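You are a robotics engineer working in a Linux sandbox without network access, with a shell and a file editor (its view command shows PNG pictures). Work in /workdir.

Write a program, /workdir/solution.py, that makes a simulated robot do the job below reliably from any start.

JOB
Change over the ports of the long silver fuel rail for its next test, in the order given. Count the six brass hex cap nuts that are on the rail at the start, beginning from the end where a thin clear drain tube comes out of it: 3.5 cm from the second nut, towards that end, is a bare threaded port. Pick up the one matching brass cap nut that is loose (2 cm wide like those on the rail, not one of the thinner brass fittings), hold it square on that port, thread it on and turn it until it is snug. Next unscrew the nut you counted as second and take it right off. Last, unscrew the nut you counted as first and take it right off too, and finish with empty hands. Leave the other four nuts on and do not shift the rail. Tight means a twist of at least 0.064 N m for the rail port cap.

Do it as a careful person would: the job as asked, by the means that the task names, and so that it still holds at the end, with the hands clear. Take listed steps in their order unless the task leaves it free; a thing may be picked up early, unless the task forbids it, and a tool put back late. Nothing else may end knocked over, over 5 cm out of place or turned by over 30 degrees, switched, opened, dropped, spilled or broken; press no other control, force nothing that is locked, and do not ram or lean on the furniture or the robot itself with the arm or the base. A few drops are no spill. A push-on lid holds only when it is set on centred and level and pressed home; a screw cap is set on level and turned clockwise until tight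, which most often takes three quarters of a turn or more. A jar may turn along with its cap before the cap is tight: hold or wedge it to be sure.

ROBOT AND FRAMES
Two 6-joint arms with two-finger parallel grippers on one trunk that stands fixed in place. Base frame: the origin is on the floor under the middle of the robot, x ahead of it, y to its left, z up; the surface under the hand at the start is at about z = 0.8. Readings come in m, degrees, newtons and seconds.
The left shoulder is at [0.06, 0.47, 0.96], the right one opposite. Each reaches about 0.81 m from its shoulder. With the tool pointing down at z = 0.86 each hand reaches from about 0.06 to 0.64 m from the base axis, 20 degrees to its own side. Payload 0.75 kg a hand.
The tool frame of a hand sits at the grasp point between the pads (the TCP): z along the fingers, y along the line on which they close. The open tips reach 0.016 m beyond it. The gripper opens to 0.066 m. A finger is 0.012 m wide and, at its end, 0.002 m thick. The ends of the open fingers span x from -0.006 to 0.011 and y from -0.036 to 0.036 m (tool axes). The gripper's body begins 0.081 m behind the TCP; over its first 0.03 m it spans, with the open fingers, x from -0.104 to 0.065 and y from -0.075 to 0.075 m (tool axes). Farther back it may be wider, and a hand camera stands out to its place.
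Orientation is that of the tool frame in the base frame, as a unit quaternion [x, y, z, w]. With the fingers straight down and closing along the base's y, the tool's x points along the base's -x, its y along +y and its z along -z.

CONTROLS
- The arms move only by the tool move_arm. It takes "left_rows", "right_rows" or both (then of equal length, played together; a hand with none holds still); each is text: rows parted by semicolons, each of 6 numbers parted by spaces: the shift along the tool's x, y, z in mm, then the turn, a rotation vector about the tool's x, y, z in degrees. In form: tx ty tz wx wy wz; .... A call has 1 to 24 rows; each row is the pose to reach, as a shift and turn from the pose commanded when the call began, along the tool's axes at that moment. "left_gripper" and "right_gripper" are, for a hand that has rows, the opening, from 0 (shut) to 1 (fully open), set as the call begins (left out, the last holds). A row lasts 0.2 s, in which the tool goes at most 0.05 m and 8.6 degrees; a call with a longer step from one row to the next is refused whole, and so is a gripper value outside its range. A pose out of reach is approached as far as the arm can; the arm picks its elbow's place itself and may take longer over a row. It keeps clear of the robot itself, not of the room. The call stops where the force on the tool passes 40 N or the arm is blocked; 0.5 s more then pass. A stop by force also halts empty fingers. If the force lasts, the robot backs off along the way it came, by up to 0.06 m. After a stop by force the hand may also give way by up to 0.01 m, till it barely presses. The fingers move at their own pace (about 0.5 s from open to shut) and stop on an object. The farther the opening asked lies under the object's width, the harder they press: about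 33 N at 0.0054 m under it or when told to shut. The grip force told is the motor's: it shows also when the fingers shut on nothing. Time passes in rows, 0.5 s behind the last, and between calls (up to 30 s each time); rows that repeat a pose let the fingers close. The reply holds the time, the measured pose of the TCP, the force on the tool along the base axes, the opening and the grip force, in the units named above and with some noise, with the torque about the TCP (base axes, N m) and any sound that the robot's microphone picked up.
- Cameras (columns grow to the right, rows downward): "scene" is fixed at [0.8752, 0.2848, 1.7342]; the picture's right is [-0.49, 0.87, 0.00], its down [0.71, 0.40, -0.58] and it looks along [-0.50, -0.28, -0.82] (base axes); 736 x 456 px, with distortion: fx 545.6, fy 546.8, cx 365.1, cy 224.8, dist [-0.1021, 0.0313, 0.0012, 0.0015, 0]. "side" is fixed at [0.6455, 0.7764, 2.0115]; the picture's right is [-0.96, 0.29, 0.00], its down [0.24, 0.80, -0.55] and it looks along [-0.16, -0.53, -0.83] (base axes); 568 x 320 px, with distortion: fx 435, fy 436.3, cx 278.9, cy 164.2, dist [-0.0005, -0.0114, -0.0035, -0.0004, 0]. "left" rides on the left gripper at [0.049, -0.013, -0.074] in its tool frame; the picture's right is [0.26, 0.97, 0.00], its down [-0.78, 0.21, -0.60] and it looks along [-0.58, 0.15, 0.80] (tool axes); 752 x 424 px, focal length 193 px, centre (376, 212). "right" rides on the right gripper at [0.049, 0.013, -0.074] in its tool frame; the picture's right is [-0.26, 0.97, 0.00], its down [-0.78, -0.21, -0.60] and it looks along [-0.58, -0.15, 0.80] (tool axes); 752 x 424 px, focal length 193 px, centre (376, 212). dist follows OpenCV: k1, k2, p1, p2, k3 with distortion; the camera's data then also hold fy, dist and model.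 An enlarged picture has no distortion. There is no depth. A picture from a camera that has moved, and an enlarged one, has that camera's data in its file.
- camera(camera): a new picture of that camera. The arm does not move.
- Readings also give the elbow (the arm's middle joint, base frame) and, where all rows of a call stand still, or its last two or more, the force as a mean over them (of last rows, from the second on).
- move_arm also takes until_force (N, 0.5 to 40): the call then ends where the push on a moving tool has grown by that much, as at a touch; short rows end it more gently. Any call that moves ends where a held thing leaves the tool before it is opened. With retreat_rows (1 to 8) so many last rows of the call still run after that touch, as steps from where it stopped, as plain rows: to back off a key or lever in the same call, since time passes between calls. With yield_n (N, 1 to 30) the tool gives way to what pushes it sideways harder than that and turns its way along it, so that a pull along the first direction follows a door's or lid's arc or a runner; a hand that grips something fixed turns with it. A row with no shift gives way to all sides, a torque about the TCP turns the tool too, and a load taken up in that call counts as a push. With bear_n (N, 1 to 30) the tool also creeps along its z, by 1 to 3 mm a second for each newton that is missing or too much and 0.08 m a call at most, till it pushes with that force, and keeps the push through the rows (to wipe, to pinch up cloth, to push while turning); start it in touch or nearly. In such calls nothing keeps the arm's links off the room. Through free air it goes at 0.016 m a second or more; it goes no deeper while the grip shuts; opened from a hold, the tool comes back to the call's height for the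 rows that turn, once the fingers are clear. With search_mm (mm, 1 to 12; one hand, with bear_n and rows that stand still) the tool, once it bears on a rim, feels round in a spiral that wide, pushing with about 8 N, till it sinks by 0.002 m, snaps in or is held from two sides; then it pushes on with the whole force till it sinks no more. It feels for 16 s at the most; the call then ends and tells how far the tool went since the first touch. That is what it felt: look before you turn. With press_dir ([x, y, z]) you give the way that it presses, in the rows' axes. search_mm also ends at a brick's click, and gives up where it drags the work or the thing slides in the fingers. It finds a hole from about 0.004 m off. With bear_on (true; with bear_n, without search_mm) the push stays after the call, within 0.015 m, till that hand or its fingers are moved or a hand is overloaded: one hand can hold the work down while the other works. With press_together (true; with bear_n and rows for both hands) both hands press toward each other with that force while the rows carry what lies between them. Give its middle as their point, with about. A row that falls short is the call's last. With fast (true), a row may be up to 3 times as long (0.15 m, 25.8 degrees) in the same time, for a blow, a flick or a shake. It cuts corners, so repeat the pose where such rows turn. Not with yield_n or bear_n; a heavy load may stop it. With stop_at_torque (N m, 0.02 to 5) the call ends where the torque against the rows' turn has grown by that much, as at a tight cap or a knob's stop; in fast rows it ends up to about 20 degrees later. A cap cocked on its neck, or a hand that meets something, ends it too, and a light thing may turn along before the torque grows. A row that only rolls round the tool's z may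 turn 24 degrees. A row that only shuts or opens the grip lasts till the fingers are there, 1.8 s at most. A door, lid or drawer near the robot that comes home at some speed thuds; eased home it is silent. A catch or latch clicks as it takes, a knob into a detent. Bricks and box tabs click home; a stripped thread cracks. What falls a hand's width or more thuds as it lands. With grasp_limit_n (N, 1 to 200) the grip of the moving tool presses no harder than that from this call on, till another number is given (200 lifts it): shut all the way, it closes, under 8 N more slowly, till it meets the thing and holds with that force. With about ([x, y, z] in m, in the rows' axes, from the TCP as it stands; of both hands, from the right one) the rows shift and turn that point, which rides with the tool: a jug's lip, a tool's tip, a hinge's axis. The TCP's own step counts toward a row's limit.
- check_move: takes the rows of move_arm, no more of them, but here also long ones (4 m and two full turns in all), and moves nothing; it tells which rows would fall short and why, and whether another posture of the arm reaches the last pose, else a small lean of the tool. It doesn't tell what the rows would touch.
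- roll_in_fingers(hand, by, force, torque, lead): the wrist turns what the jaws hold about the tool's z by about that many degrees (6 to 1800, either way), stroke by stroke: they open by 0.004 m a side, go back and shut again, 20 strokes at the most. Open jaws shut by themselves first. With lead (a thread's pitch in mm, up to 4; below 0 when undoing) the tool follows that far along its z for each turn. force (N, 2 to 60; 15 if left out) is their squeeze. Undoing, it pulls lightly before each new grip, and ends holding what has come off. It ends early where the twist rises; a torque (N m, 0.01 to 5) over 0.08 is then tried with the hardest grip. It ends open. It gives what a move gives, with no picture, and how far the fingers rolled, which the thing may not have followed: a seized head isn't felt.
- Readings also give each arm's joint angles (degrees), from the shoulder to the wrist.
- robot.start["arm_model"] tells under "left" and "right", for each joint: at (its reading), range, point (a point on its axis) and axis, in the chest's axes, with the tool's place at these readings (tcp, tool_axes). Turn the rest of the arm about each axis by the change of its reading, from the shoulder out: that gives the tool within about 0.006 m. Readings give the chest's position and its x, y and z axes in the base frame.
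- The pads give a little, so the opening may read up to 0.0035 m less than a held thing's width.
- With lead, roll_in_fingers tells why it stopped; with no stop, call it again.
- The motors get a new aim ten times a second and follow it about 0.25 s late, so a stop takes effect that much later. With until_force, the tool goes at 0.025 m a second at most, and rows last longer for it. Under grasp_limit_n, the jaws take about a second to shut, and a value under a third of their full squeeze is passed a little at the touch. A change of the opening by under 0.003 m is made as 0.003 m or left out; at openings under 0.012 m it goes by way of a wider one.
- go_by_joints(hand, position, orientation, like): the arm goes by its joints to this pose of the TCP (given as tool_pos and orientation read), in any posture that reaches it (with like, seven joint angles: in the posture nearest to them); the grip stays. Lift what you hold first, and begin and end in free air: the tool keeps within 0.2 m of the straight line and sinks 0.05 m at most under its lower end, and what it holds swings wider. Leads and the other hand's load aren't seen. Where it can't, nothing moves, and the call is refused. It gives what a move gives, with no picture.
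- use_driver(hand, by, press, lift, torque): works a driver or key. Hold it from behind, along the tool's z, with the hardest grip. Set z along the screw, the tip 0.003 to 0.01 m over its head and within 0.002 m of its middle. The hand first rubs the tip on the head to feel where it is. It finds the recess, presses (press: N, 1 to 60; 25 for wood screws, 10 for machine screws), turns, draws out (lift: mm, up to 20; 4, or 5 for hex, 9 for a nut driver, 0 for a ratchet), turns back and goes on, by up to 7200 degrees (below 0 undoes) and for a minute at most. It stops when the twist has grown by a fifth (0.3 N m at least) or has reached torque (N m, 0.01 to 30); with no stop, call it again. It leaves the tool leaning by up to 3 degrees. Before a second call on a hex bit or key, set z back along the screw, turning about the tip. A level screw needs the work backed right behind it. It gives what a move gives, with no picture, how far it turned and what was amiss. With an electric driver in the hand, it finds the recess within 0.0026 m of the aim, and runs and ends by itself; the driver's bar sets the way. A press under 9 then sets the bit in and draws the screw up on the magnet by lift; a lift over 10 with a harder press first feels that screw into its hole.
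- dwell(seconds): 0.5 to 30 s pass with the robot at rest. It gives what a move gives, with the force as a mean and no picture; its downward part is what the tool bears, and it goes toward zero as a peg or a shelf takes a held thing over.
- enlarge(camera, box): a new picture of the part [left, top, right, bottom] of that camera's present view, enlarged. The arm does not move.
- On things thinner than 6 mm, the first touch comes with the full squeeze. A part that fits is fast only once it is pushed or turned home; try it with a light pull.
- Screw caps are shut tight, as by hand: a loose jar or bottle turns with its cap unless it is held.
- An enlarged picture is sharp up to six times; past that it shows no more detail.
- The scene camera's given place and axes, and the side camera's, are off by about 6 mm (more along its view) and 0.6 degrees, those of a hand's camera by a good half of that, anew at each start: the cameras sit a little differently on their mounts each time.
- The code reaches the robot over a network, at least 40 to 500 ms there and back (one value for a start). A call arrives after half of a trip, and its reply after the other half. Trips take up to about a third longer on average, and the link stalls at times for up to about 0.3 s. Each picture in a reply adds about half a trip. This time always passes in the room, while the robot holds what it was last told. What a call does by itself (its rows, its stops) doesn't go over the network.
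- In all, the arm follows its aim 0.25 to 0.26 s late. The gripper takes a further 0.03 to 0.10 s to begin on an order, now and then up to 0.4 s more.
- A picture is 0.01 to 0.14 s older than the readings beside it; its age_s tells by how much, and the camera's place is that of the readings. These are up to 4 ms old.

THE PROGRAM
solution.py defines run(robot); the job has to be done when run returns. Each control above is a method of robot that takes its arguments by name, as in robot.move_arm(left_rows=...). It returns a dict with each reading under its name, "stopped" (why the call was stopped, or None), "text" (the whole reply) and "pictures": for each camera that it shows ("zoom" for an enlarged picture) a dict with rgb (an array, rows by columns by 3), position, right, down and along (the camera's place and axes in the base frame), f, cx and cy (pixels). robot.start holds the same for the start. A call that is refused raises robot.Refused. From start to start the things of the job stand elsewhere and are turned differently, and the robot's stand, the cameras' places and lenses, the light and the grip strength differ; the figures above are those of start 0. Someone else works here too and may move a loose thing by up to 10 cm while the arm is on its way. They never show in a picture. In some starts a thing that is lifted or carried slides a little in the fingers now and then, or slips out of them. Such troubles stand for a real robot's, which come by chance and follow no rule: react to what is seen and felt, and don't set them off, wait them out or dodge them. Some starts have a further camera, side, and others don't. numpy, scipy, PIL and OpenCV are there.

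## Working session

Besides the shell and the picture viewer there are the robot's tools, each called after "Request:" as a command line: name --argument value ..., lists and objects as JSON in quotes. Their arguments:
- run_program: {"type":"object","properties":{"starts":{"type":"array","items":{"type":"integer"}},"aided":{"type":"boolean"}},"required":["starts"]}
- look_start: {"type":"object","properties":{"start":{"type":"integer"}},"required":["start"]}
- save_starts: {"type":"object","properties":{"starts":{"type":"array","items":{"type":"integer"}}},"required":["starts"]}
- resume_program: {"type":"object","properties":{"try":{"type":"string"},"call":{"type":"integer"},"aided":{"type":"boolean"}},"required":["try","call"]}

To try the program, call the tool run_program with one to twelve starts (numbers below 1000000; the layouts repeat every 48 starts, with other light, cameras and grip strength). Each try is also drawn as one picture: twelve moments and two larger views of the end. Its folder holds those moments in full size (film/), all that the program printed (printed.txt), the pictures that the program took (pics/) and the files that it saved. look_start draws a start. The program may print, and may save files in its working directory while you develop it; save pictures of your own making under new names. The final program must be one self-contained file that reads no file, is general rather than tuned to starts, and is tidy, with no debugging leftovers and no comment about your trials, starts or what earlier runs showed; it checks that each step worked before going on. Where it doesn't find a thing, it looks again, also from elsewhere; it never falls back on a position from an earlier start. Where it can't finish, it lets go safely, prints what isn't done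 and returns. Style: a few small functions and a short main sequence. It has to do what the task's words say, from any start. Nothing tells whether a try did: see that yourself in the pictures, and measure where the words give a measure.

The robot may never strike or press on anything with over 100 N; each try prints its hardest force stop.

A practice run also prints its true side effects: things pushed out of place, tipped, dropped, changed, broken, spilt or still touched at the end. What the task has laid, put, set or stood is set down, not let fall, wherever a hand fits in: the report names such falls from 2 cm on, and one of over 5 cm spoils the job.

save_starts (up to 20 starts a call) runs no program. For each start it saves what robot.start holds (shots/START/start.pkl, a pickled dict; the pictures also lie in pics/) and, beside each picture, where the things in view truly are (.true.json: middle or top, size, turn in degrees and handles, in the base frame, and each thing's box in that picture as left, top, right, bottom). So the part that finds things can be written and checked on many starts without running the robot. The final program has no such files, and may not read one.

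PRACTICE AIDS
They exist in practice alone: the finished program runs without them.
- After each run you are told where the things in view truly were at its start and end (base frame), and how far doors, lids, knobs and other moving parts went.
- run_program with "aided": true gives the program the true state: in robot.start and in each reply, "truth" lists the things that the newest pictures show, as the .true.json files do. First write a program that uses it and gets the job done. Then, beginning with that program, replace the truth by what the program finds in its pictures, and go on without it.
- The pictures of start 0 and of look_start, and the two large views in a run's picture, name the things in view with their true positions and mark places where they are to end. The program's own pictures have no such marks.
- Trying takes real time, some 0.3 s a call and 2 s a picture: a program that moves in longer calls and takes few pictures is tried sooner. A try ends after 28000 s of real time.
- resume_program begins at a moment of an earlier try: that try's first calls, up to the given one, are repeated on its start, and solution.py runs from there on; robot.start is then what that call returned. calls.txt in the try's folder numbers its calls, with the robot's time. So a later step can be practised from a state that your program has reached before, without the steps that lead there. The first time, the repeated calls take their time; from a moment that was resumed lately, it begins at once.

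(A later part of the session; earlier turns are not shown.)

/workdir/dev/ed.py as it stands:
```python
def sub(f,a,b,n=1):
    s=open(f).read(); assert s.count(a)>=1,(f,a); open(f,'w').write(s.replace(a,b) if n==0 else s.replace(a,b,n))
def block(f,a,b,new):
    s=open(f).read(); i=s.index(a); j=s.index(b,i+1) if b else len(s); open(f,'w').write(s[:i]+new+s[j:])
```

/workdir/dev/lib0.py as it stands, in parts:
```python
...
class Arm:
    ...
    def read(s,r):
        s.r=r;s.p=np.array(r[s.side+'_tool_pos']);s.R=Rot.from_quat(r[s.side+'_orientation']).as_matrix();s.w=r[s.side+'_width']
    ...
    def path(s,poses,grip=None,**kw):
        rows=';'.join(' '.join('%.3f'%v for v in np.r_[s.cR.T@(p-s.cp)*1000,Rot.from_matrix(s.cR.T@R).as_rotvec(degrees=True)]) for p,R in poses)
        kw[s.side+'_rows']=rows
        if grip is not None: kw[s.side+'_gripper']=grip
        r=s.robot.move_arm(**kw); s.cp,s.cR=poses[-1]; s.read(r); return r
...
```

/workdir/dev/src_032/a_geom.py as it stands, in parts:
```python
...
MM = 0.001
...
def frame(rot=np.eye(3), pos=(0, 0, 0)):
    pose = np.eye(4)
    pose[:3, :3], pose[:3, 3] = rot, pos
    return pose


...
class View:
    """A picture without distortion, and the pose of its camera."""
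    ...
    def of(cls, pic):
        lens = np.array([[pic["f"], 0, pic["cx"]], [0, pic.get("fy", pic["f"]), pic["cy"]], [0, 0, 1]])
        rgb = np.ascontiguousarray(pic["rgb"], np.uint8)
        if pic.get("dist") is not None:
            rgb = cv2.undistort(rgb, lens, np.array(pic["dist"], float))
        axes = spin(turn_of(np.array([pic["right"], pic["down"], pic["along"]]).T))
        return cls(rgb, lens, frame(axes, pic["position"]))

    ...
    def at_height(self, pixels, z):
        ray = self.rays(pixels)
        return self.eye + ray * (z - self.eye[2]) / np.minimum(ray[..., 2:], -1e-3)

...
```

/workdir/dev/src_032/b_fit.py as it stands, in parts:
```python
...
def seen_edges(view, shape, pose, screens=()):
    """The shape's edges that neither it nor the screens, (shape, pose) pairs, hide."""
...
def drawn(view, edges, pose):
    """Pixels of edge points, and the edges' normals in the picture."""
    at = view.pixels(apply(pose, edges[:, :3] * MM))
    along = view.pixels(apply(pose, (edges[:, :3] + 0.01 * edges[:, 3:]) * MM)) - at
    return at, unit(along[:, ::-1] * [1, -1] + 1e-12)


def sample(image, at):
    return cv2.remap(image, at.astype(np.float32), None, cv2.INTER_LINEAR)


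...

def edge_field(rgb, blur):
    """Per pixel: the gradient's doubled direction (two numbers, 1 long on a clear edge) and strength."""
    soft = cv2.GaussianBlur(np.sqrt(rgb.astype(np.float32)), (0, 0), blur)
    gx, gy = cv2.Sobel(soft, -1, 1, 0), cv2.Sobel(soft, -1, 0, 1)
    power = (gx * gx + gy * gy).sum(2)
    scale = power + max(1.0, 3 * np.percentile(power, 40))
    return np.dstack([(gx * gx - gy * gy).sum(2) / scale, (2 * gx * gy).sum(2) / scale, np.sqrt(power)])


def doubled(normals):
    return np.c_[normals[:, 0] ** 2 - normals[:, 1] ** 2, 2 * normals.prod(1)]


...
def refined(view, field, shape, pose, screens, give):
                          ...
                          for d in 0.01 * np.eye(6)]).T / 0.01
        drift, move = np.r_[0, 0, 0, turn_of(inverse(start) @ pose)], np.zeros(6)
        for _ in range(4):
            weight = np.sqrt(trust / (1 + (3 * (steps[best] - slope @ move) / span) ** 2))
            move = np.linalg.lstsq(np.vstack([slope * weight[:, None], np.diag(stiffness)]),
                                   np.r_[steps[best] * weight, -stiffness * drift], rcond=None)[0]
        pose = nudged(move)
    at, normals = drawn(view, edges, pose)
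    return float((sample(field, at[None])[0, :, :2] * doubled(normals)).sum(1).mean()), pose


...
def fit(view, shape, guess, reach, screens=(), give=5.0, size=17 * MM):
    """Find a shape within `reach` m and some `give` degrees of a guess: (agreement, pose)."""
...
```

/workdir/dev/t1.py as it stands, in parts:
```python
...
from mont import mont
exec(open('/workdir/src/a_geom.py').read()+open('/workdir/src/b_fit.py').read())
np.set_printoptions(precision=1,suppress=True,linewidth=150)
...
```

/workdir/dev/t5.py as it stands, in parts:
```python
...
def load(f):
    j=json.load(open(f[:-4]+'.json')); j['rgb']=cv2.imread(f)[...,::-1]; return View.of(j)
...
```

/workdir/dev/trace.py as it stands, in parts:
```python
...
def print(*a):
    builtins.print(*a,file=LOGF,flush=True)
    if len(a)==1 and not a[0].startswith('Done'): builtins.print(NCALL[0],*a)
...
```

```bash
cd /workdir; cat src/f_job.py; cat dev/build.sh dev/q156.py; cat dev/trace.py
```

```text
# ---------------------------------------------------------------- carrying a nut

def line_up(hand, nut, azimuth, lean, height=0.0):
    """By sight, bring the open fingers round a nut, or that high above it. Returns the nut's pose."""
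    for slack in np.linspace(1, 2.5, 8):
        nut = hand.see(nut, 7 * MM)
        goal = raised(grasp(nut, azimuth, lean), height)
        miss = (goal - hand.pose)[:3, 3] @ spin(azimuth * UP) / MM
        askew = np.linalg.norm(turn_of(goal @ inverse(hand.pose)))
        if np.all(np.abs(np.r_[miss, askew]) < slack * np.array([1.5, 1.3, 1.8, 1.8])):
            return nut
        hand.go(goal)
    raise Unfinished("the fingers could not be lined up with the nut")


def way_in(hand, rail, nut, lean):
    """An azimuth from which a hand can take a nut off the table, or None."""
    azimuths = across_flats(nut, heading(nut[:3, 3] - hand.chain.shoulder) + np.array([0, -60, 60]))
    return next((azimuth for azimuth in azimuths if can_hold(hand, rail, grasp(nut, azimuth, lean))), None)


def pick_up(hand, nut, azimuth, lean):
    hand.grip(OPEN)
    hover(hand, nut, azimuth, lean)
    nut = spot(hand, nut)
    azimuth = across_flats(nut, azimuth)
    hand.go(raised(grasp(nut, azimuth, lean), 80 * MM))
    nut = hand.level(hand.see(nut, 12 * MM))
    for height in (ABOVE, 0):
        azimuth = across_flats(nut, azimuth)
        hand.go(raised(grasp(nut, azimuth, lean), height), 8 * MM)
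        nut = line_up(hand, nut, azimuth, lean, height)
    hand.grip(0, 30)
    hand.held = inverse(hand.pose) @ nut
    hand.shift(30 * MM * UP)
    hand.see_held()


def lower(hand, goal):
    """Let a held nut down towards a goal, and on until the table bears it."""
    hand.go(raised(goal, 12 * MM), 8 * MM)
    hand.tare()
    for _ in range(16):
        hand.shift(-3 * MM * UP, 2 * MM)
        if hand.strain()[2] < -6 * MM:
            return hand.relax()
    raise Unfinished("the table was not felt under the nut")


def set_down(hand, rail, near):
    """Stand the held nut on bare mat; returns its pose there."""
    goal = free_place(hand, rail, near)
    place = (goal @ hand.held)[:3, 3]
    hand.travel(goal)
    hand.go(raised(goal, 30 * MM))
    with suppress(Unfinished):
        hand.see_held()
    if hand.held is None:
        raise Unfinished("the nut slipped out on its way to the table")
    lower(hand, hand.standing(place, azimuth_of(goal)))
    nut = hand.pose @ hand.held
    hand.let_go()
    return hand.see(about(swing(nut[:3, 2], UP), nut[:3, 3]) @ nut, 10 * MM)


def fetch_cap(hands, rail):
    """Take the loose cap with a hand and lean that also suit the port. Where none can, or where the cap
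    has fallen over, first stand it nearer to such a hand. Returns the stance for the port."""
    suited = sorted(stances(hands, rail, PORT), key=lambda s: s[1] - min(np.ptp(s[2]), 50))
    cap = find_cap(hands, rail)
    for _ in range(3):
        leans = (25, 10, 0, 40) if stands(cap) else angle_between(cap[:3, 2], UP) + np.array([-34, -20, 0, 25])
        for hand, lean, arc in suited * stands(cap) + [(hand, lean, None) for lean in leans for hand in hands]:
            azimuth = way_in(hand, rail, cap, lean)
            if azimuth is not None:
                clear_for(hand, hands)
                pick_up(hand, cap, azimuth, lean)
                if arc:
                    return hand, lean, arc
                cap = set_down(hand, rail, (cap + suited[0][0].home)[:3, 3] / 2)
                break
    raise Unfinished("no hand can bring the cap nut to the port")


def ease_on(hand, port, azimuth):
    """By sight and light touch, work the held cap down over the port. The camera is least sure of
    distance; how high the cap seems while it rests on the port's rim tells that error."""
    rests = [RIM]
    for _ in range(70):
        view = hand.look((apply(port, Port.middle) + apply(hand.pose @ hand.held, Nut.middle)) / 2, 34 * MM)
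        cap = hand.see_held(view)
        port = hand.see(port, 4 * MM, Port, [(Nut, cap)], 0.3, view)
        seems, sight = (cap - port)[:3, 3] / MM, cap[:3, 3] - view.eye
        *miss, height = seems - sight / sight[2] * (np.median(rests) - RIM)
        if height < 4.5 and np.hypot(*miss) < 2:
            return
        if angle_between(cap[:3, 2], UP) > 4:
            hand.shift(max(16 - height, 0) * MM * UP)
            hand.go(hand.standing(port[:3, 3] + 18 * MM * UP, azimuth))
        elif height > RIM + 1.1:
            hand.tare()
            hand.shift(-np.r_[miss, np.clip(height - RIM - (-1 if np.hypot(*miss) < 0.8 else 2), 0, 3)] * MM)
        elif height > RIM - 1.1:
            stray = spin(137 * len(rests) * UP)[0, :2] * min(0.04 * len(rests), 0.8)
            rests.append(seems[2])
            hand.shift(np.r_[stray - miss, -2 - hand.strain()[2] / MM] * MM)
        else:
            hand.shift(-np.r_[miss, 4 + hand.strain()[2] / MM] * MM)
    raise Unfinished("the cap nut did not go onto the port")


def place_cap(hands, rail):
    hand, lean, arc = fetch_cap(hands, rail)
    azimuth = np.mean(arc)
    hover(hand, rail.seat(NUTS[1]), azimuth, lean)
    hand.see_held()
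    sight_rail(hand, rail, NUTS[1])
    port = rail.seat(PORT)
    hand.go(hand.standing(port[:3, 3] + 45 * MM * UP, azimuth))
    port = hand.level(hand.see(port, 12 * MM, Port, [(Nut, hand.see_held())], 3))
    hand.go(hand.standing(port[:3, 3] + 21 * MM * UP, azimuth), 8 * MM)
    ease_on(hand, port, azimuth)
    hand.let_go()
    rail.nuts.add(PORT)
    rail.turned[PORT] = 0.0


# ---------------------------------------------------------------- turning a nut

class Wrench:
    """A hand that swings about the axis of a nut on the rail. A leaning hand's readings stray along
    the swing, so it first goes over the arc and notes where the nut appears from each side."""

    def __init__(self, hands, rail, along):
        hand = survey(hands, rail, along)
        self.hand, self.lean, self.arc = stances([hand], rail, along)[0]
        self.rail, self.along = rail, along
        self.marks, self.track = np.linspace(*self.arc, 2 + int(np.ptp(self.arc) * min(self.lean, 30) / 1200)), []
        hand.go(raised(grasp(rail.seat(along), np.mean(self.arc), self.lean), ABOVE + 10 * MM))
        self.nut = hand.level(hand.see(rail.seat(along), 12 * MM))
        for mark in self.marks:
            hand.follow([raised(grasp(self.nut, a, self.lean), ABOVE) for a in self.sweep(mark)])
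            self.nut = hand.see(self.nut, 12 * MM)
            self.track.append(self.nut)
        line_up(hand, self.nut, self.arc[1], self.lean, ABOVE)
        hand.go(self.pose_at(self.arc[1]), 8 * MM)

    def azimuth(self):
        return np.mean(self.arc) + wrap(azimuth_of(self.hand.pose) - np.mean(self.arc))

    def sweep(self, azimuth):
        return np.linspace(self.azimuth(), azimuth, int(abs(azimuth - self.azimuth()) / 7) + 2)[1:]

    def nut_at(self, azimuth):
        k = min(np.interp(azimuth, self.marks, range(len(self.marks))), len(self.marks) - 1.001)
        return blend(*self.track[int(k):int(k) + 2], k % 1)

    def pose_at(self, azimuth):
        return grasp(self.nut_at(azimuth), azimuth, self.lean)

    def count(self, nut, expected):
        """Note a new sight of the nut; returns how far it has turned, given about how far to expect."""
        turned = expected + wrap(heading(nut[:3, 0]) - heading(self.nut[:3, 0]) - expected, 60)
        self.nut = nut
        self.rail.turned[self.along] += turned
        return turned

    def take_hold(self, way, force):
        """Open, swing back against the way of turning, and grip two flats."""
        back = self.arc[way < 0]
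        start = across_flats(self.nut, back + 28 * way)
        if np.ptp(self.arc) - abs(start - back) < 20:
            start = back
        self.hand.grip(OPEN)
        self.hand.follow([self.pose_at(a) for a in self.sweep(start)])
        guess = frame(self.nut[:3, :3], self.nut_at(start)[:3, 3])
        self.count(line_up(self.hand, guess, start, self.lean), 0)
        self.track = frame(pos=(self.nut - guess)[:3, 3]) @ self.track
        self.hand.tare()
        self.hand.grip(0, force)
        if not self.hand.holds():
            raise Unfinished("the fingers missed the nut")

    def turn(self, by, push=0.0):
        """Swing the gripping hand by up to that many degrees; returns how far the nut stayed behind."""
        hand, start, before = self.hand, self.azimuth(), self.hand.pose
        held = inverse(self.pose_at(start)) @ frame(pos=-hand.strain() - push * UP) @ before
        hand.follow([self.pose_at(a) @ held for a in self.sweep(np.clip(start + by, *self.arc))])
        if np.linalg.norm(hand.strain() + push * UP / 2) > 2 * MM:
            hand.relax()
        swung = self.azimuth() - start
        return np.sign(by) * (swung - self.count(hand.see(hand.pose @ inverse(before) @ self.nut, 5 * MM), swung))

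    def lift_off(self):
        """By sight, ease the gripped nut up its port; put it back if it holds on or slides in the fingers.
        Returns whether it is off."""
        hand, risen = self.hand, np.zeros(3)
        hand.held = gripped = inverse(hand.pose) @ self.nut
        for pulls in range(10):
            hand.shift(np.r_[-risen[:2], 6 * MM + min(2 * pulls * MM - hand.strain()[2], 0)], 2 * MM)
            risen = (hand.see_held() - self.nut)[:3, 3]
            if risen[2] > RIM * MM:
                break
            holds_on = risen[2] < 2.5 * MM and self.rail.turned[self.along] < THREAD + 60 * pulls
            if holds_on or (risen[2] < 5 * MM and (hand.held - gripped)[2, 3] > 2 * MM):
                hand.held = None
                hand.shift(-risen - hand.strain())
                return False
        hand.shift(25 * MM * UP, 5 * MM)
        hand.see_held()
        return True


def tighten(hands, rail):
    """Turn the cap clockwise until it stays behind and pries the fingers apart, at about 0.2 N m.
    Returns whether it ran down its thread before that."""
    wrench = Wrench(hands, rail, PORT)
    for _ in range(40):
        wrench.take_hold(-1, 20)
        lag, width = 0, wrench.hand.width
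        for _ in range(7):
            lag += wrench.turn(-max(rail.turned[PORT] + THREAD - 100, 21), 3 * MM)
            if lag > 8 and wrench.hand.width > width + 0.6 * MM:
                wrench.hand.let_go()
                print(f"The cap nut came tight after {-rail.turned[PORT]:.0f} degrees.")
                return -rail.turned[PORT] > 0.6 * THREAD
            width = min(width, wrench.hand.width)
            if wrench.azimuth() < wrench.arc[0] + 5:
                break
    return False


def take_off(hands, rail, along):
    """Turn a nut anticlockwise until it can be lifted off its port."""
    if along not in rail.nuts:
        return
    wrench = Wrench(hands, rail, along)
    for _ in range(50):
        wrench.take_hold(1, 28)
        wrench.turn(180)
        if rail.turned[along] > THREAD and wrench.lift_off():
            return rail.nuts.remove(along)
    raise Unfinished("the nut did not come off")


# ---------------------------------------------------------------- the job

def empty_hands(hands, rail):
    """Set down a loose nut that a hand carries, and let go of one that is on the rail."""
    for hand in hands:
        if hand.held is not None and hand.holds():
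            set_down(hand, rail, hand.pose[:3, 3])
        elif hand.width < OPEN - 2 * MM:
            hand.let_go()


def cap_port(hands, rail):
    """Set the cap on the port and tighten it. If it binds early or finds no thread, it comes off again."""
    survey(hands, rail, NUTS[1])
    if PORT not in rail.nuts:
        place_cap(hands, rail)
    if not tighten(hands, rail):
        rail.turned[PORT] = THREAD
        take_off(hands, rail, PORT)
        raise Unfinished("the cap nut did not run home on its thread")


def persist(step, hands, rail, *more):
    """Do a step, beginning it anew with empty hands a few times if it fails."""
    for left in reversed(range(5)):
        try:
            empty_hands(hands, rail)
            return step(hands, rail, *more)
        except (Unfinished, hands[0].robot.Refused) as trouble:
            print(f"{step.__name__}: {trouble}")
            if not left:
                raise


def run(robot):
    steps = [("cap the bare port tightly", cap_port), ("take off the second nut", take_off, NUTS[1]),
             ("take off the first nut", take_off, NUTS[0]), ("empty the hands", empty_hands)]
    hands, rail = [], None
    try:
        hands = [Hand(robot, side) for side in ("left", "right")]
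        rail = find_rail(hands)
        for _, step, *more in list(steps):
            persist(step, hands, rail, *more)
            print(f"Done: {steps.pop(0)[0]}.")
    except (Unfinished, robot.Refused) as trouble:
        print(f"Not done: {', '.join(step[0] for step in steps)} ({trouble}).")
        with suppress(Unfinished, robot.Refused):
            empty_hands(hands, rail)
    with suppress(robot.Refused):
        clear_for(None, hands)
cd /workdir; cat src/[a-f]_*.py $1 dev/trace.py > solution.py;  python3 dev/lint.py solution.py; date
import cv2,numpy as np,json,sys,glob
sys.path.insert(0,'.')
from solution import *
np.set_printoptions(precision=3,suppress=True)
def V(n):
    p=json.load(open(n[:-4]+'.json'));p['rgb']=cv2.imread(n)[...,::-1];return View.of(p)
fs=[f for f in sorted(glob.glob('runs/033_start156/pics/*.png')) if '000_' not in f]
print([f.split('/')[-1][:-4] for f in fs])
for f in fs:
    if 'zoom' not in f: r=nut_row(V(f),NUTS);print(f,None if r is None else (r[:3,3],heading(r[:3,0])))
T=[]
for f in fs[2:11]:
    t=cv2.resize(cv2.imread(f),(500,282),interpolation=cv2.INTER_AREA);cv2.putText(t,f.split('/')[-1],(4,274),0,.5,(0,255,255));T.append(t)
cv2.imwrite('dev/m.png',np.vstack([np.hstack(T[i:i+3]) for i in range(0,len(T),3)]))


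# ======== development tracing (not part of the final program)
import pickle,time,functools
np.set_printoptions(precision=1,suppress=True,linewidth=200)
def extra(r):
    return [l for l in r['text'].split('\n') if l and not l.startswith(('left_','right_','chest','time_s')) and 'joints allow' not in l and 'stops so far' not in l]
def ps(P):
    return '%s tilt %s yaw %.1f'%(P[:3,3]*1000,np.degrees(P[:2,2]),wrap(heading(P[:3,0]),60))
NCALL=[0]
class Counted:
    def __init__(s,robot): s.r=robot;s.Refused=robot.Refused;s.start=robot.start
    def __getattr__(s,n):
        f=getattr(s.r,n)
        def g(**k):
            NCALL[0]+=1;r=f(**k);s.last=r;return r
        return g
_fit=fit
def fit(view,shape,guess,reach,screens=(),give=5.0,size=17*MM):
    q,P=_fit(view,shape,guess,reach,screens,give,size)
    name=getattr(shape,'__name__','Fingers')
    im=view.rgb[...,::-1].copy();e=seen_edges(view,shape,P,screens)
    if len(e):
        for p in drawn(view,e,P)[0]: cv2.circle(im,tuple(int(np.clip(round(x),-9999,9999)) for x in p),1,(0,255,0),-1)
    cv2.imwrite('ov%04d.jpg'%NCALL[0],im,[cv2.IMWRITE_JPEG_QUALITY,70])
    tool=''
    if screens:
        T=inverse(screens[0][1])@P;tool='tool %s ax %s'%(T[:3,3]*1000,np.degrees(np.arcsin(T[:2,2])))
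    print('%4d   fit %s %.2f'%(NCALL[0],name,q),ps(P),'d',(P-guess)[:3,3]*1000,tool)
    return q,P
_note=Hand.note
def note(h,r):
    _note(h,r);k=h.side
    if hasattr(h,'angles'):
        print('%4d %s t%.0f'%(NCALL[0],k[0],r['time_s']),h.pose[:3,3]*1000,'az %.0f'%(heading(h.pose[:3,1])-90),'strain',h.strain()*1000,'F',r[k+'_ft_force'],'Tz',r[k+'_torque'][2],'w %.1f'%(h.width*1000),r[k+'_grasp_force'],r['stopped'] or '',extra(r) or '')
        if JOINTS:
            m=h.chain.solve(h.as_read(h.pose),h.angles)
            print('       J meant',np.round(h.angles-getattr(h,'_a',h.angles),2).tolist(),'got',np.round(m-getattr(h,'_m',m),2).tolist(),'lead',np.round(h.lead,2).tolist(),'lag',np.round(h.angles+h.lead-m,2).tolist());h._a=h.angles;h._m=m
JOINTS=False
Hand.note=note
def traced(f):
    @functools.wraps(f)
    def g(*a,**k):
        print('>>',f.__qualname__,[round(float(x),3) for x in a if isinstance(x,(int,float))]);r=f(*a,**k)
        if f.__name__=='stances': print('<< STANCE',[(x[0].side,x[1],np.round(x[2])) for x in r[:2]])
        return r
    return g
for _n in 'stances find_cap spot sight_rail line_up lower pick_up place_cap ease_on tighten take_off set_down'.split():
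    if _n in globals(): globals()[_n]=traced(globals()[_n])
Wrench.take_hold=traced(Wrench.take_hold)
_turn=Wrench.turn
def turn(w,by,push=0.0):
    w0=w.hand.width;r=_turn(w,by,push);print('TURN',round(w.rail.turned[w.along]),round(r,1),round((w.hand.width-w0)/MM,1));return r
Wrench.turn=turn
_run=run
import builtins
LOGF=open('log.txt','w')
def print(*a):
    builtins.print(*a,file=LOGF,flush=True)
    if len(a)==1 and not a[0].startswith('Done'): builtins.print(NCALL[0],*a)
def run(robot):
    t=time.time()
    try: _run(Counted(robot));robot.camera(camera='scene')
    except Exception:
        import traceback;tb=traceback.format_exc();print('CRASH',tb);builtins.print('CRASH',tb.strip().split('\n')[-1])
    finally: builtins.print('REAL %.0f s'%(time.time()-t))
```

```bash
cd /workdir; cat > dev/q156b.py <<'E'
import cv2,numpy as np,glob
T=[]
for n in '000_left 000_right 000_scene 003_zoom 007_zoom 011_zoom 012_zoom 013_zoom 015_zoom 016_zoom 017_zoom 020_zoom'.split():
    im=cv2.imread(f'runs/033_start156/pics/{n}.png')
    print(n,im.shape,'sat frac',(im.min(2)>250).mean().round(3),'mean',im.mean().round(1))
    t=cv2.resize(im,(500,282),interpolation=cv2.INTER_AREA);cv2.putText(t,n,(4,274),0,.5,(0,0,255));T.append(t)
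cv2.imwrite('dev/m.png',np.vstack([np.hstack(T[i:i+3]) for i in range(0,len(T),3)]))
E
python3 dev/q156b.py; cat runs/033_start156/calls.txt | cut -c1-200 | head -60
```

```text
000_left (424, 752, 3) sat frac 0.403 mean 177.3
000_right (424, 752, 3) sat frac 0.108 mean 108.9
000_scene (456, 736, 3) sat frac 0.0 mean 125.4
003_zoom (424, 752, 3) sat frac 0.681 mean 210.5
007_zoom (424, 752, 3) sat frac 0.001 mean 118.1
011_zoom (424, 752, 3) sat frac 0.664 mean 219.7
012_zoom (424, 752, 3) sat frac 0.595 mean 216.9
013_zoom (424, 752, 3) sat frac 0.615 mean 224.5
015_zoom (424, 752, 3) sat frac 0.648 mean 229.9
016_zoom (424, 752, 3) sat frac 0.564 mean 207.0
017_zoom (424, 752, 3) sat frac 0.59 mean 211.8
020_zoom (424, 752, 3) sat frac 0.655 mean 218.9
1 1.8 s go_by_joints
2 2.6 s move_arm
3 2.6 s enlarge
4 5.1 s go_by_joints
5 5.9 s move_arm
6 6.0 s enlarge
7 6.3 s camera
8 8.8 s move_arm
9 10.6 s go_by_joints
10 10.6 s enlarge
11 10.7 s enlarge
12 11.5 s enlarge
13 12.3 s enlarge
14 12.9 s enlarge
15 13.6 s enlarge
16 15.7 s move_arm
17 16.5 s go_by_joints
18 16.5 s enlarge
19 16.6 s enlarge
20 17.4 s enlarge
21 18.1 s enlarge
22 18.7 s enlarge
23 19.2 s enlarge
24 21.2 s move_arm
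25 21.9 s go_by_joints
26 22.0 s enlarge
27 22.1 s enlarge
28 23.0 s enlarge
29 23.9 s enlarge
30 26.2 s move_arm
31 27.0 s go_by_joints
32 27.1 s enlarge
33 27.2 s enlarge
34 28.1 s enlarge
35 28.9 s enlarge
36 29.5 s enlarge
37 30.1 s enlarge
38 32.0 s move_arm
39 32.8 s go_by_joints
40 32.9 s enlarge
41 33.0 s enlarge
42 33.8 s enlarge
43 34.7 s enlarge
44 35.3 s enlarge
45 36.0 s enlarge
46 38.3 s go_by_joints
```

View /workdir/dev/m.png

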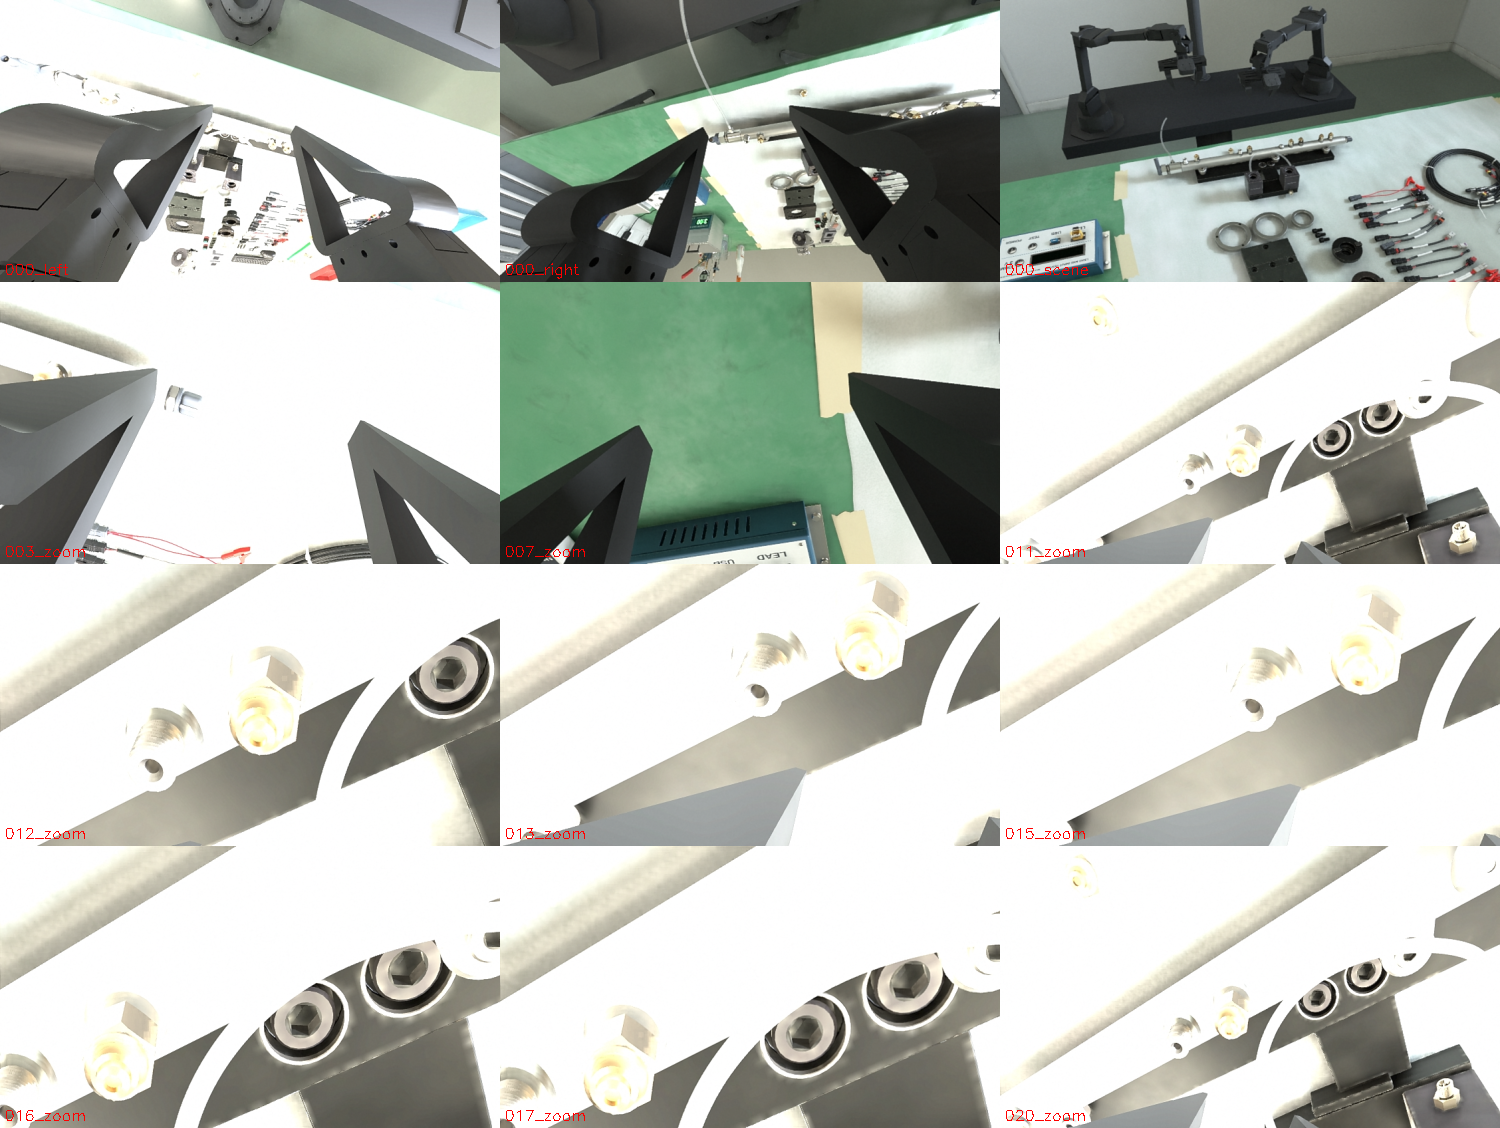

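```bash
cd /workdir; cat > dev/qsat.py <<'E'
import cv2,numpy as np,glob,re
R={}
for f in glob.glob('runs/*/pics/000_left.png')+glob.glob('shots/*/pics/000_left.png'):
    m=re.search(r'start(\d+)|shots/(\d+)',f);s=int(m.group(1) or m.group(2))
    if s in R: continue
    try: R[s]=[(cv2.imread(f.replace('left',k)).min(2)>250).mean() for k in('left','right','scene')]
    except Exception as e: pass
print(len(R))
for k,n in enumerate(('left','right','scene')):
    print(n,[(s,round(R[s][k],2)) for s in sorted(R,key=lambda s:-R[s][k])[:25]])
E
python3 dev/qsat.py; ls shots | wc -l; nproc; df -h /workdir | tail -1
```

```text
125
left [(156, np.float64(0.4)), (8, np.float64(0.17)), (56, np.float64(0.14)), (98, np.float64(0.08)), (124, np.float64(0.07)), (117, np.float64(0.07)), (161, np.float64(0.07)), (15, np.float64(0.07)), (162, np.float64(0.07)), (73, np.float64(0.06)), (125, np.float64(0.05)), (17, np.float64(0.05)), (118, np.float64(0.05)), (147, np.float64(0.05)), (122, np.float64(0.04)), (50, np.float64(0.04)), (159, np.float64(0.04)), (49, np.float64(0.03)), (29, np.float64(0.03)), (20, np.float64(0.03)), (74, np.float64(0.03)), (99, np.float64(0.03)), (108, np.float64(0.02)), (96, np.float64(0.02)), (144, np.float64(0.02))]
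right [(156, np.float64(0.11)), (159, np.float64(0.09)), (26, np.float64(0.08)), (72, np.float64(0.07)), (66, np.float64(0.07)), (158, np.float64(0.06)), (0, np.float64(0.06)), (69, np.float64(0.06)), (144, np.float64(0.05)), (160, np.float64(0.05)), (129, np.float64(0.05)), (150, np.float64(0.04)), (106, np.float64(0.04)), (128, np.float64(0.04)), (116, np.float64(0.04)), (117, np.float64(0.04)), (107, np.float64(0.04)), (59, np.float64(0.03)), (2, np.float64(0.03)), (80, np.float64(0.03)), (7, np.float64(0.03)), (18, np.float64(0.03)), (130, np.float64(0.03)), (52, np.float64(0.03)), (97, np.float64(0.03))]
scene [(81, np.float64(0.16)), (129, np.float64(0.13)), (73, np.float64(0.12)), (101, np.float64(0.1)), (106, np.float64(0.08)), (103, np.float64(0.05)), (145, np.float64(0.05)), (107, np.float64(0.05)), (28, np.float64(0.05)), (11, np.float64(0.04)), (70, np.float64(0.03)), (0, np.float64(0.03)), (152, np.float64(0.03)), (113, np.float64(0.02)), (51, np.float64(0.02)), (130, np.float64(0.02)), (126, np.float64(0.02)), (118, np.float64(0.02)), (9, np.float64(0.02)), (19, np.float64(0.01)), (27, np.float64(0.01)), (72, np.float64(0.01)), (32, np.float64(0.01)), (162, np.float64(0.01)), (18, np.float64(0.0))]
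36
2
/dev/vda        252G   11G   71G  14% /
```

```bash
cd /workdir; cat > dev/q156c.py <<'E'
import cv2,numpy as np,json,sys,glob
exec(''.join(open(f).read() for f in sorted(glob.glob('src/[a-f]_*.py'))))
np.set_printoptions(precision=3,suppress=True)
def V(n):
    p=json.load(open(n[:-4]+'.json'));p['rgb']=cv2.imread(n)[...,::-1];return View.of(p)
T=[]
for n,shape,reach in [('012',Nut,14),('013',Nut,9),('015',Port,9),('016',Nut,9),('017',Port,9),('021',Nut,14),('024',Port,9),('031',Nut,14),('032',Nut,14),('033',Nut,14),('038',Nut,14),('040',Port,9)]:
    v=V(f'runs/033_start156/pics/{n}_zoom.png')
    g=frame(pos=v.at_height([376,212],0.868+shape.middle[2])-shape.middle)
    q,P=fit(v,shape,g,reach*MM)
    e=seen_edges(v,shape,P);at,_=drawn(v,e,P)
    white=sample(cv2.erode(v.rgb.min(2),np.ones((3,3))),at[None])[0]>248
    print(n,shape.__name__,'%.2f'%q,P[:3,3],np.degrees(P[:2,2]),'white %.2f'%white.mean())
    im=v.rgb[...,::-1].copy()
    for p in at: cv2.circle(im,tuple(int(round(x)) for x in p),1,(0,160,0),-1)
    t=im[62:362,201:551].copy();cv2.putText(t,'%s %s %.2f'%(n,shape.__name__,q),(4,294),0,.5,(0,0,255));T.append(t)
cv2.imwrite('dev/m.png',np.vstack([np.hstack(T[i:i+4]) for i in range(0,len(T),4)]))
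v=V('runs/033_start156/pics/012_zoom.png');print(v.rgb[150:156,200:208,1]);print(v.rgb[330:336,420:428,1])
E
python3 dev/q156c.py
```

```text
012 Nut 0.55 [0.438 0.05  0.869] [-2.554 -1.453] white 0.16
013 Nut 0.15 [0.438 0.013 0.855] [-0.62  0.41] white 0.59
015 Port 0.32 [0.435 0.018 0.872] [-4.603 -1.024] white 0.57
016 Nut 0.23 [0.449 0.09  0.869] [-2.063 -5.315] white 0.33
017 Port 0.25 [0.458 0.086 0.861] [-6.458 -0.895] white 0.31
021 Nut 0.48 [0.439 0.049 0.87 ] [-2.742 -1.613] white 0.26
024 Port 0.33 [0.435 0.017 0.873] [-4.536 -1.099] white 0.58
031 Nut 0.45 [0.438 0.049 0.871] [-2.856 -1.719] white 0.32
032 Nut 0.03 [0.426 0.123 0.862] [ 0.614 -0.977] white 0.81
033 Nut 0.16 [ 0.475 -0.006  0.859] [-4.104 -1.632] white 0.06
038 Nut 0.47 [0.438 0.049 0.871] [-2.972 -1.612] white 0.27
040 Port 0.32 [0.435 0.017 0.873] [-4.048 -1.307] white 0.56
[[255 254 255 255 255 255 255 255]
 [255 255 254 255 255 255 255 255]
 [254 254 255 255 255 254 255 255]
 [255 255 255 255 255 254 254 255]
 [255 255 255 255 255 254 255 254]
 [254 255 255 255 255 255 255 253]]
[[121 121 120 121 122 121 120 118]
 [122 123 121 121 121 121 119 119]
 [124 123 122 121 122 121 121 121]
 [123 122 122 122 121 121 121 121]
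 [123 122 123 123 123 120 121 121]
 [122 122 123 123 123 122 122 121]]
```

View /workdir/dev/m.png

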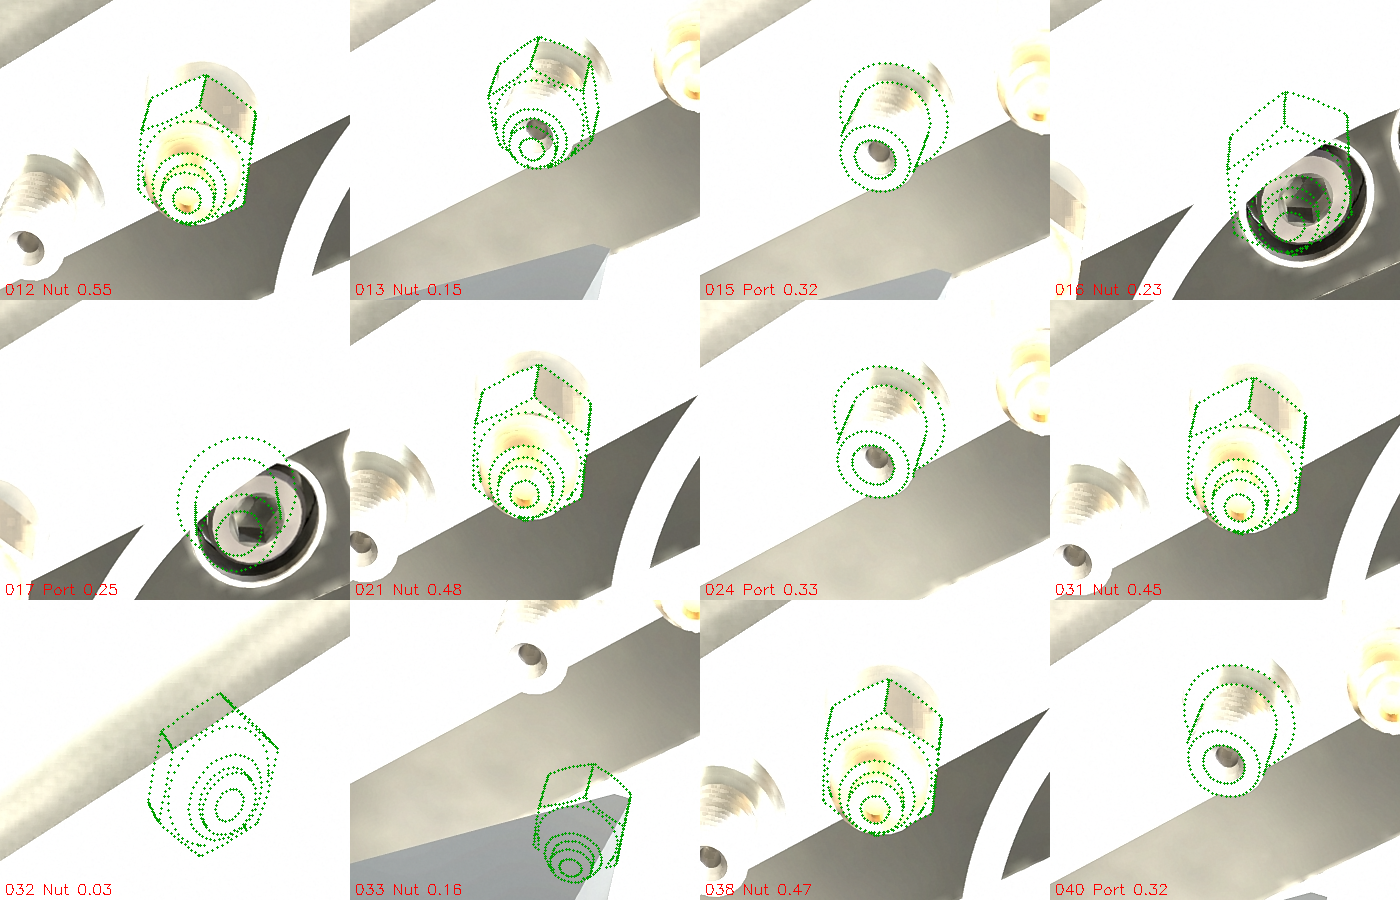

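```bash
cd /workdir; cat dev/ed.py | head -20; cat dev/brief.py; cat dev/e_findonly.py; cat dev/span.sh; python3 - <<'E'
import cv2,numpy as np,glob,re
R={}
for f in glob.glob('runs/*/pics/000_left.png')+glob.glob('shots/*/pics/000_left.png'):
    m=re.search(r'start(\d+)|shots/(\d+)',f);s=int(m.group(1) or m.group(2))
    if s in R: continue
    try: R[s]=[int(np.percentile(cv2.imread(f.replace('left',k)).mean(2),92)) for k in('left','right','scene')]
    except Exception as e: pass
for k,n in enumerate(('left','right','scene')):
    print(n,[(s,R[s][k]) for s in sorted(R,key=lambda s:R[s][k])[:12]],np.percentile([r[k] for r in R.values()],[10,50,90]))
E
```

```text
def sub(f,a,b,n=1):
    s=open(f).read(); assert s.count(a)>=1,(f,a); open(f,'w').write(s.replace(a,b) if n==0 else s.replace(a,b,n))
def block(f,a,b,new):
    s=open(f).read(); i=s.index(a); j=s.index(b,i+1) if b else len(s); open(f,'w').write(s[:i]+new+s[j:])
import re,glob,sys,numpy as np
vec=lambda s:np.array([float(x) for x in s.split()])
for f in sorted(glob.glob('runs/%s_*/log.txt'%sys.argv[1])):
    L=open(f).read().split('\n');its=[];sec='';F=0;qs=[];slide=0;w=0;prev=None;turns=[];last=None;picks=0;stops=0
    for l in L:
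        if l.startswith('>>'):
            sec=l.split()[1]
            if sec=='ease_on': its.append(0)
            picks+=sec=='pick_up'
        m=re.search(r'F \[(.*?)\].* w ([\d.]+)',l)
        if m:
            F=max(F,np.linalg.norm(eval(m[1])));w=float(m[2]);stops+='stopped' in l
            if w>22: prev=None
        if 'fit Port' in l and sec=='ease_on': its[-1]+=1
        m=re.search(r'fit Nut ([\d.]+).*tool \[(.*?)\]',l)
        if m and sec!='spot':
            qs.append(float(m[1]));t=vec(m[2])
            if w<22 and np.linalg.norm(t)<40:
                if prev is not None: slide=max(slide,np.linalg.norm(t-prev))
                prev=t
        if l.startswith('TURN'): last=l.split()[1]
        if l.startswith('Done: ') and 'empty' not in l: turns.append(last)
    print(f[5:-8],'picks',picks,'seat',its,'F %.0f'%F,'stops',stops,'qmin',min(qs or [0]),'slide %.1f'%slide,*turns)

FIXED=()
Nut.fallen=Nut.fallen[:1]
def run(robot):
    hands=[Hand(robot,s) for s in ('left','right')]
    try:
        rail=find_rail(hands);print('rail %s %.0f'%(rail.pose[:2,3]*1000,heading(rail.pose[:3,0])))
        survey(hands,rail,NUTS[1]);print('second %s %s'%(rail.seat(NUTS[1])[:2,3]*1000,PORT in rail.nuts))
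        print('cap %s'%(find_cap(hands,rail)[:2,3]*1000))
        survey(hands,rail,NUTS[0]);print('first %s'%(rail.seat(NUTS[0])[:2,3]*1000))
    except Unfinished as e: print('FAIL %s'%e)
awk -v a=$2 -v b=$3 '$1+0>0{n=$1+0} n>=a && n<=b {print}' runs/$1/log.txt | cut -c1-${4:-200}
left [(62, 175), (9, 175), (57, 179), (165, 180), (114, 184), (31, 185), (0, 186), (109, 188), (130, 189), (32, 189), (55, 190), (26, 190)] [193.4 219.  246.6]
right [(111, 179), (104, 180), (11, 190), (112, 194), (118, 196), (122, 197), (62, 197), (119, 198), (125, 199), (5, 199), (102, 199), (34, 200)] [200.  223.  244.2]
scene [(69, 180), (61, 186), (74, 187), (148, 192), (116, 192), (104, 195), (23, 197), (151, 198), (146, 198), (98, 198), (161, 198), (115, 198)] [199.4 223.  240.6]
```

```bash
cd /workdir; cp -r src dev/src_033; python3 - <<'E'
import sys;sys.path.insert(0,'dev')
from ed import *
f='src/b_fit.py'
block(f,'def edge_field','def doubled','''def edge_field(rgb, blur):
    """Per pixel: the gradient's doubled direction (two numbers, 1 long on a clear edge), its strength,
    and whether the picture is washed out to white there."""
    soft = cv2.GaussianBlur(np.sqrt(rgb.astype(np.float32)), (0, 0), blur)
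    gx, gy = cv2.Sobel(soft, -1, 1, 0), cv2.Sobel(soft, -1, 0, 1)
    power = (gx * gx + gy * gy).sum(2)
    scale = power + max(1.0, 3 * np.percentile(power, 40))
    return np.dstack([(gx * gx - gy * gy).sum(2) / scale, (2 * gx * gy).sum(2) / scale, np.sqrt(power),
                      soft.min(2) ** 2 > 248])


''')
sub(f,'''    return float((sample(field, at[None])[0, :, :2] * doubled(normals)).sum(1).mean()), pose
''','''    got = sample(field, at[None])[0]
    weight = 1 - 0.7 * got[:, 3]   # white on white tells little
    return float(np.average((got[:, :2] * doubled(normals)).sum(1), weights=weight)), pose
''')
E
python3 dev/q156c.py | head -12; cat dev/cand.py | head -40; ls runs/033_start153/pics | head -30; cat runs/033_start153/pics/012_zoom.json
```

```text
012 Nut 0.63 [0.438 0.05  0.869] [-2.554 -1.453] white 0.16
013 Nut 0.24 [0.438 0.013 0.855] [-0.688  0.353] white 0.60
015 Port 0.51 [0.435 0.018 0.872] [-4.603 -1.024] white 0.57
016 Nut 0.30 [0.448 0.089 0.872] [-2.101 -2.629] white 0.34
017 Port 0.32 [0.458 0.086 0.861] [-6.458 -0.895] white 0.31
021 Nut 0.60 [0.439 0.049 0.87 ] [-2.742 -1.613] white 0.26
024 Port 0.54 [0.435 0.017 0.873] [-4.528 -1.13 ] white 0.57
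031 Nut 0.58 [0.438 0.049 0.871] [-2.855 -1.736] white 0.32
032 Nut 0.08 [0.426 0.123 0.86 ] [ 0.41  -0.884] white 0.81
033 Nut 0.16 [ 0.475 -0.006  0.859] [-4.104 -1.632] white 0.06
038 Nut 0.60 [0.438 0.049 0.871] [-2.972 -1.612] white 0.27
040 Port 0.52 [0.435 0.017 0.873] [-4.105 -1.302] white 0.56
"""Change over the fuel rail's ports: cap the bare port, then take off the second and first nuts."""
from contextlib import suppress
from itertools import permutations, product

import cv2
import numpy as np
from scipy.ndimage import binary_propagation
from scipy.spatial.transform import Rotation

MM = 0.001
UP = np.array([0.0, 0.0, 1.0])


class Unfinished(Exception):
    """A step could not be done."""


# ---------------------------------------------------------------- geometry

def unit(v):
    return v / np.linalg.norm(v, axis=-1, keepdims=True)


def spin(vector):
    """Rotation matrix of a rotation vector in degrees."""
    return cv2.Rodrigues(np.radians(np.asarray(vector, float)))[0]


def turn_of(rot):
    """Rotation vector, in degrees, of a rotation matrix."""
    return Rotation.from_matrix(rot[:3, :3]).as_rotvec(degrees=True)


def swing(a, b):
    """The least rotation that takes direction a to direction b."""
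    axis = np.cross(a, b)
    return spin(unit(axis + 1e-12) * np.degrees(np.arctan2(np.linalg.norm(axis), a @ b)))


def frame(rot=np.eye(3), pos=(0, 0, 0)):
000_left.json
000_left.png
000_right.json
000_right.png
000_scene.json
000_scene.png
000_side.json
000_side.png
003_zoom.json
003_zoom.png
007_zoom.json
007_zoom.png
008_scene.json
008_scene.png
011_zoom.json
011_zoom.png
012_zoom.json
012_zoom.png
013_zoom.json
013_zoom.png
015_zoom.json
015_zoom.png
017_scene.json
017_scene.png
018_zoom.json
018_zoom.png
020_zoom.json
020_zoom.png
021_zoom.json
021_zoom.png
{"position": [0.3943, 0.1472, 1.0535], "right": [0.4706, 0.8803, -0.0605], "down": [0.5921, -0.2643, 0.7613], "along": [0.6542, -0.3941, -0.6456], "f": 1078.0, "cx": 336.9, "cy": 764.3, "age_s": 0.028}
```

```bash
cd /workdir; python3 - <<'E'
import json,glob
f=sorted(glob.glob('shots/*/pics/*scene*.true.json'))[0]
t=json.load(open(f));print(type(t));
for x in (t if isinstance(t,list) else t.get('things',t)): print(str(x)[:200])
E
```

```text
<class 'dict'>
{'name': 'fuel rail assembly', 'centre': [0.505, 0.061, 0.844], 'size': [0.239, 0.708, 0.088], 'yaw': 2.0, 'tilt': 0, 'foot_top_z': [0.8, 0.888], 'box': [172, 245, 534, 460]}
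{'name': 'rail port cap', 'centre': [0.35, -0.05, 0.811], 'size': [0.019, 0.019, 0.022], 'yaw': -90.0, 'tilt': 0, 'foot_top_z': [0.8, 0.822], 'box': [343, 236, 353, 247]}
{'name': 'rail port cap', 'centre': [0.579, 0.276, 0.879], 'size': [0.02, 0.017, 0.022], 'yaw': 2.0, 'tilt': 0, 'foot_top_z': [0.868, 0.89], 'box': [444, 397, 457, 410]}
{'name': 'rail port cap', 'centre': [0.586, 0.094, 0.879], 'size': [0.018, 0.02, 0.022], 'yaw': 2.0, 'tilt': 0, 'foot_top_z': [0.868, 0.89], 'box': [345, 349, 356, 361]}
{'name': 'holder drain tube', 'centre': [0.529, 0.029, 0.845], 'corners': [[0.571, 0.074, 0.863], [0.474, 0.112, 0.862], [0.443, -0.034, 0.803], [0.542, -0.025, 0.838]], 'top_z': 0.864, 'box': [305, 2
{'name': 'rail port cap', 'centre': [0.594, -0.09, 0.879], 'size': [0.019, 0.018, 0.022], 'yaw': 2.0, 'tilt': 0, 'foot_top_z': [0.868, 0.89], 'box': [252, 303, 264, 316]}
{'name': 'rail port cap', 'centre': [0.592, -0.054, 0.879], 'size': [0.019, 0.018, 0.022], 'yaw': 2.0, 'tilt': 0, 'foot_top_z': [0.868, 0.89], 'box': [269, 312, 281, 325]}
{'name': 'rail port cap', 'centre': [0.597, -0.167, 0.879], 'size': [0.018, 0.02, 0.022], 'yaw': 2.0, 'tilt': 0, 'foot_top_z': [0.868, 0.89], 'box': [217, 286, 228, 299]}
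{'name': 'rail port cap', 'centre': [0.598, -0.203, 0.879], 'size': [0.019, 0.019, 0.022], 'yaw': 2.0, 'tilt': 0, 'foot_top_z': [0.868, 0.89], 'box': [201, 278, 213, 290]}
```

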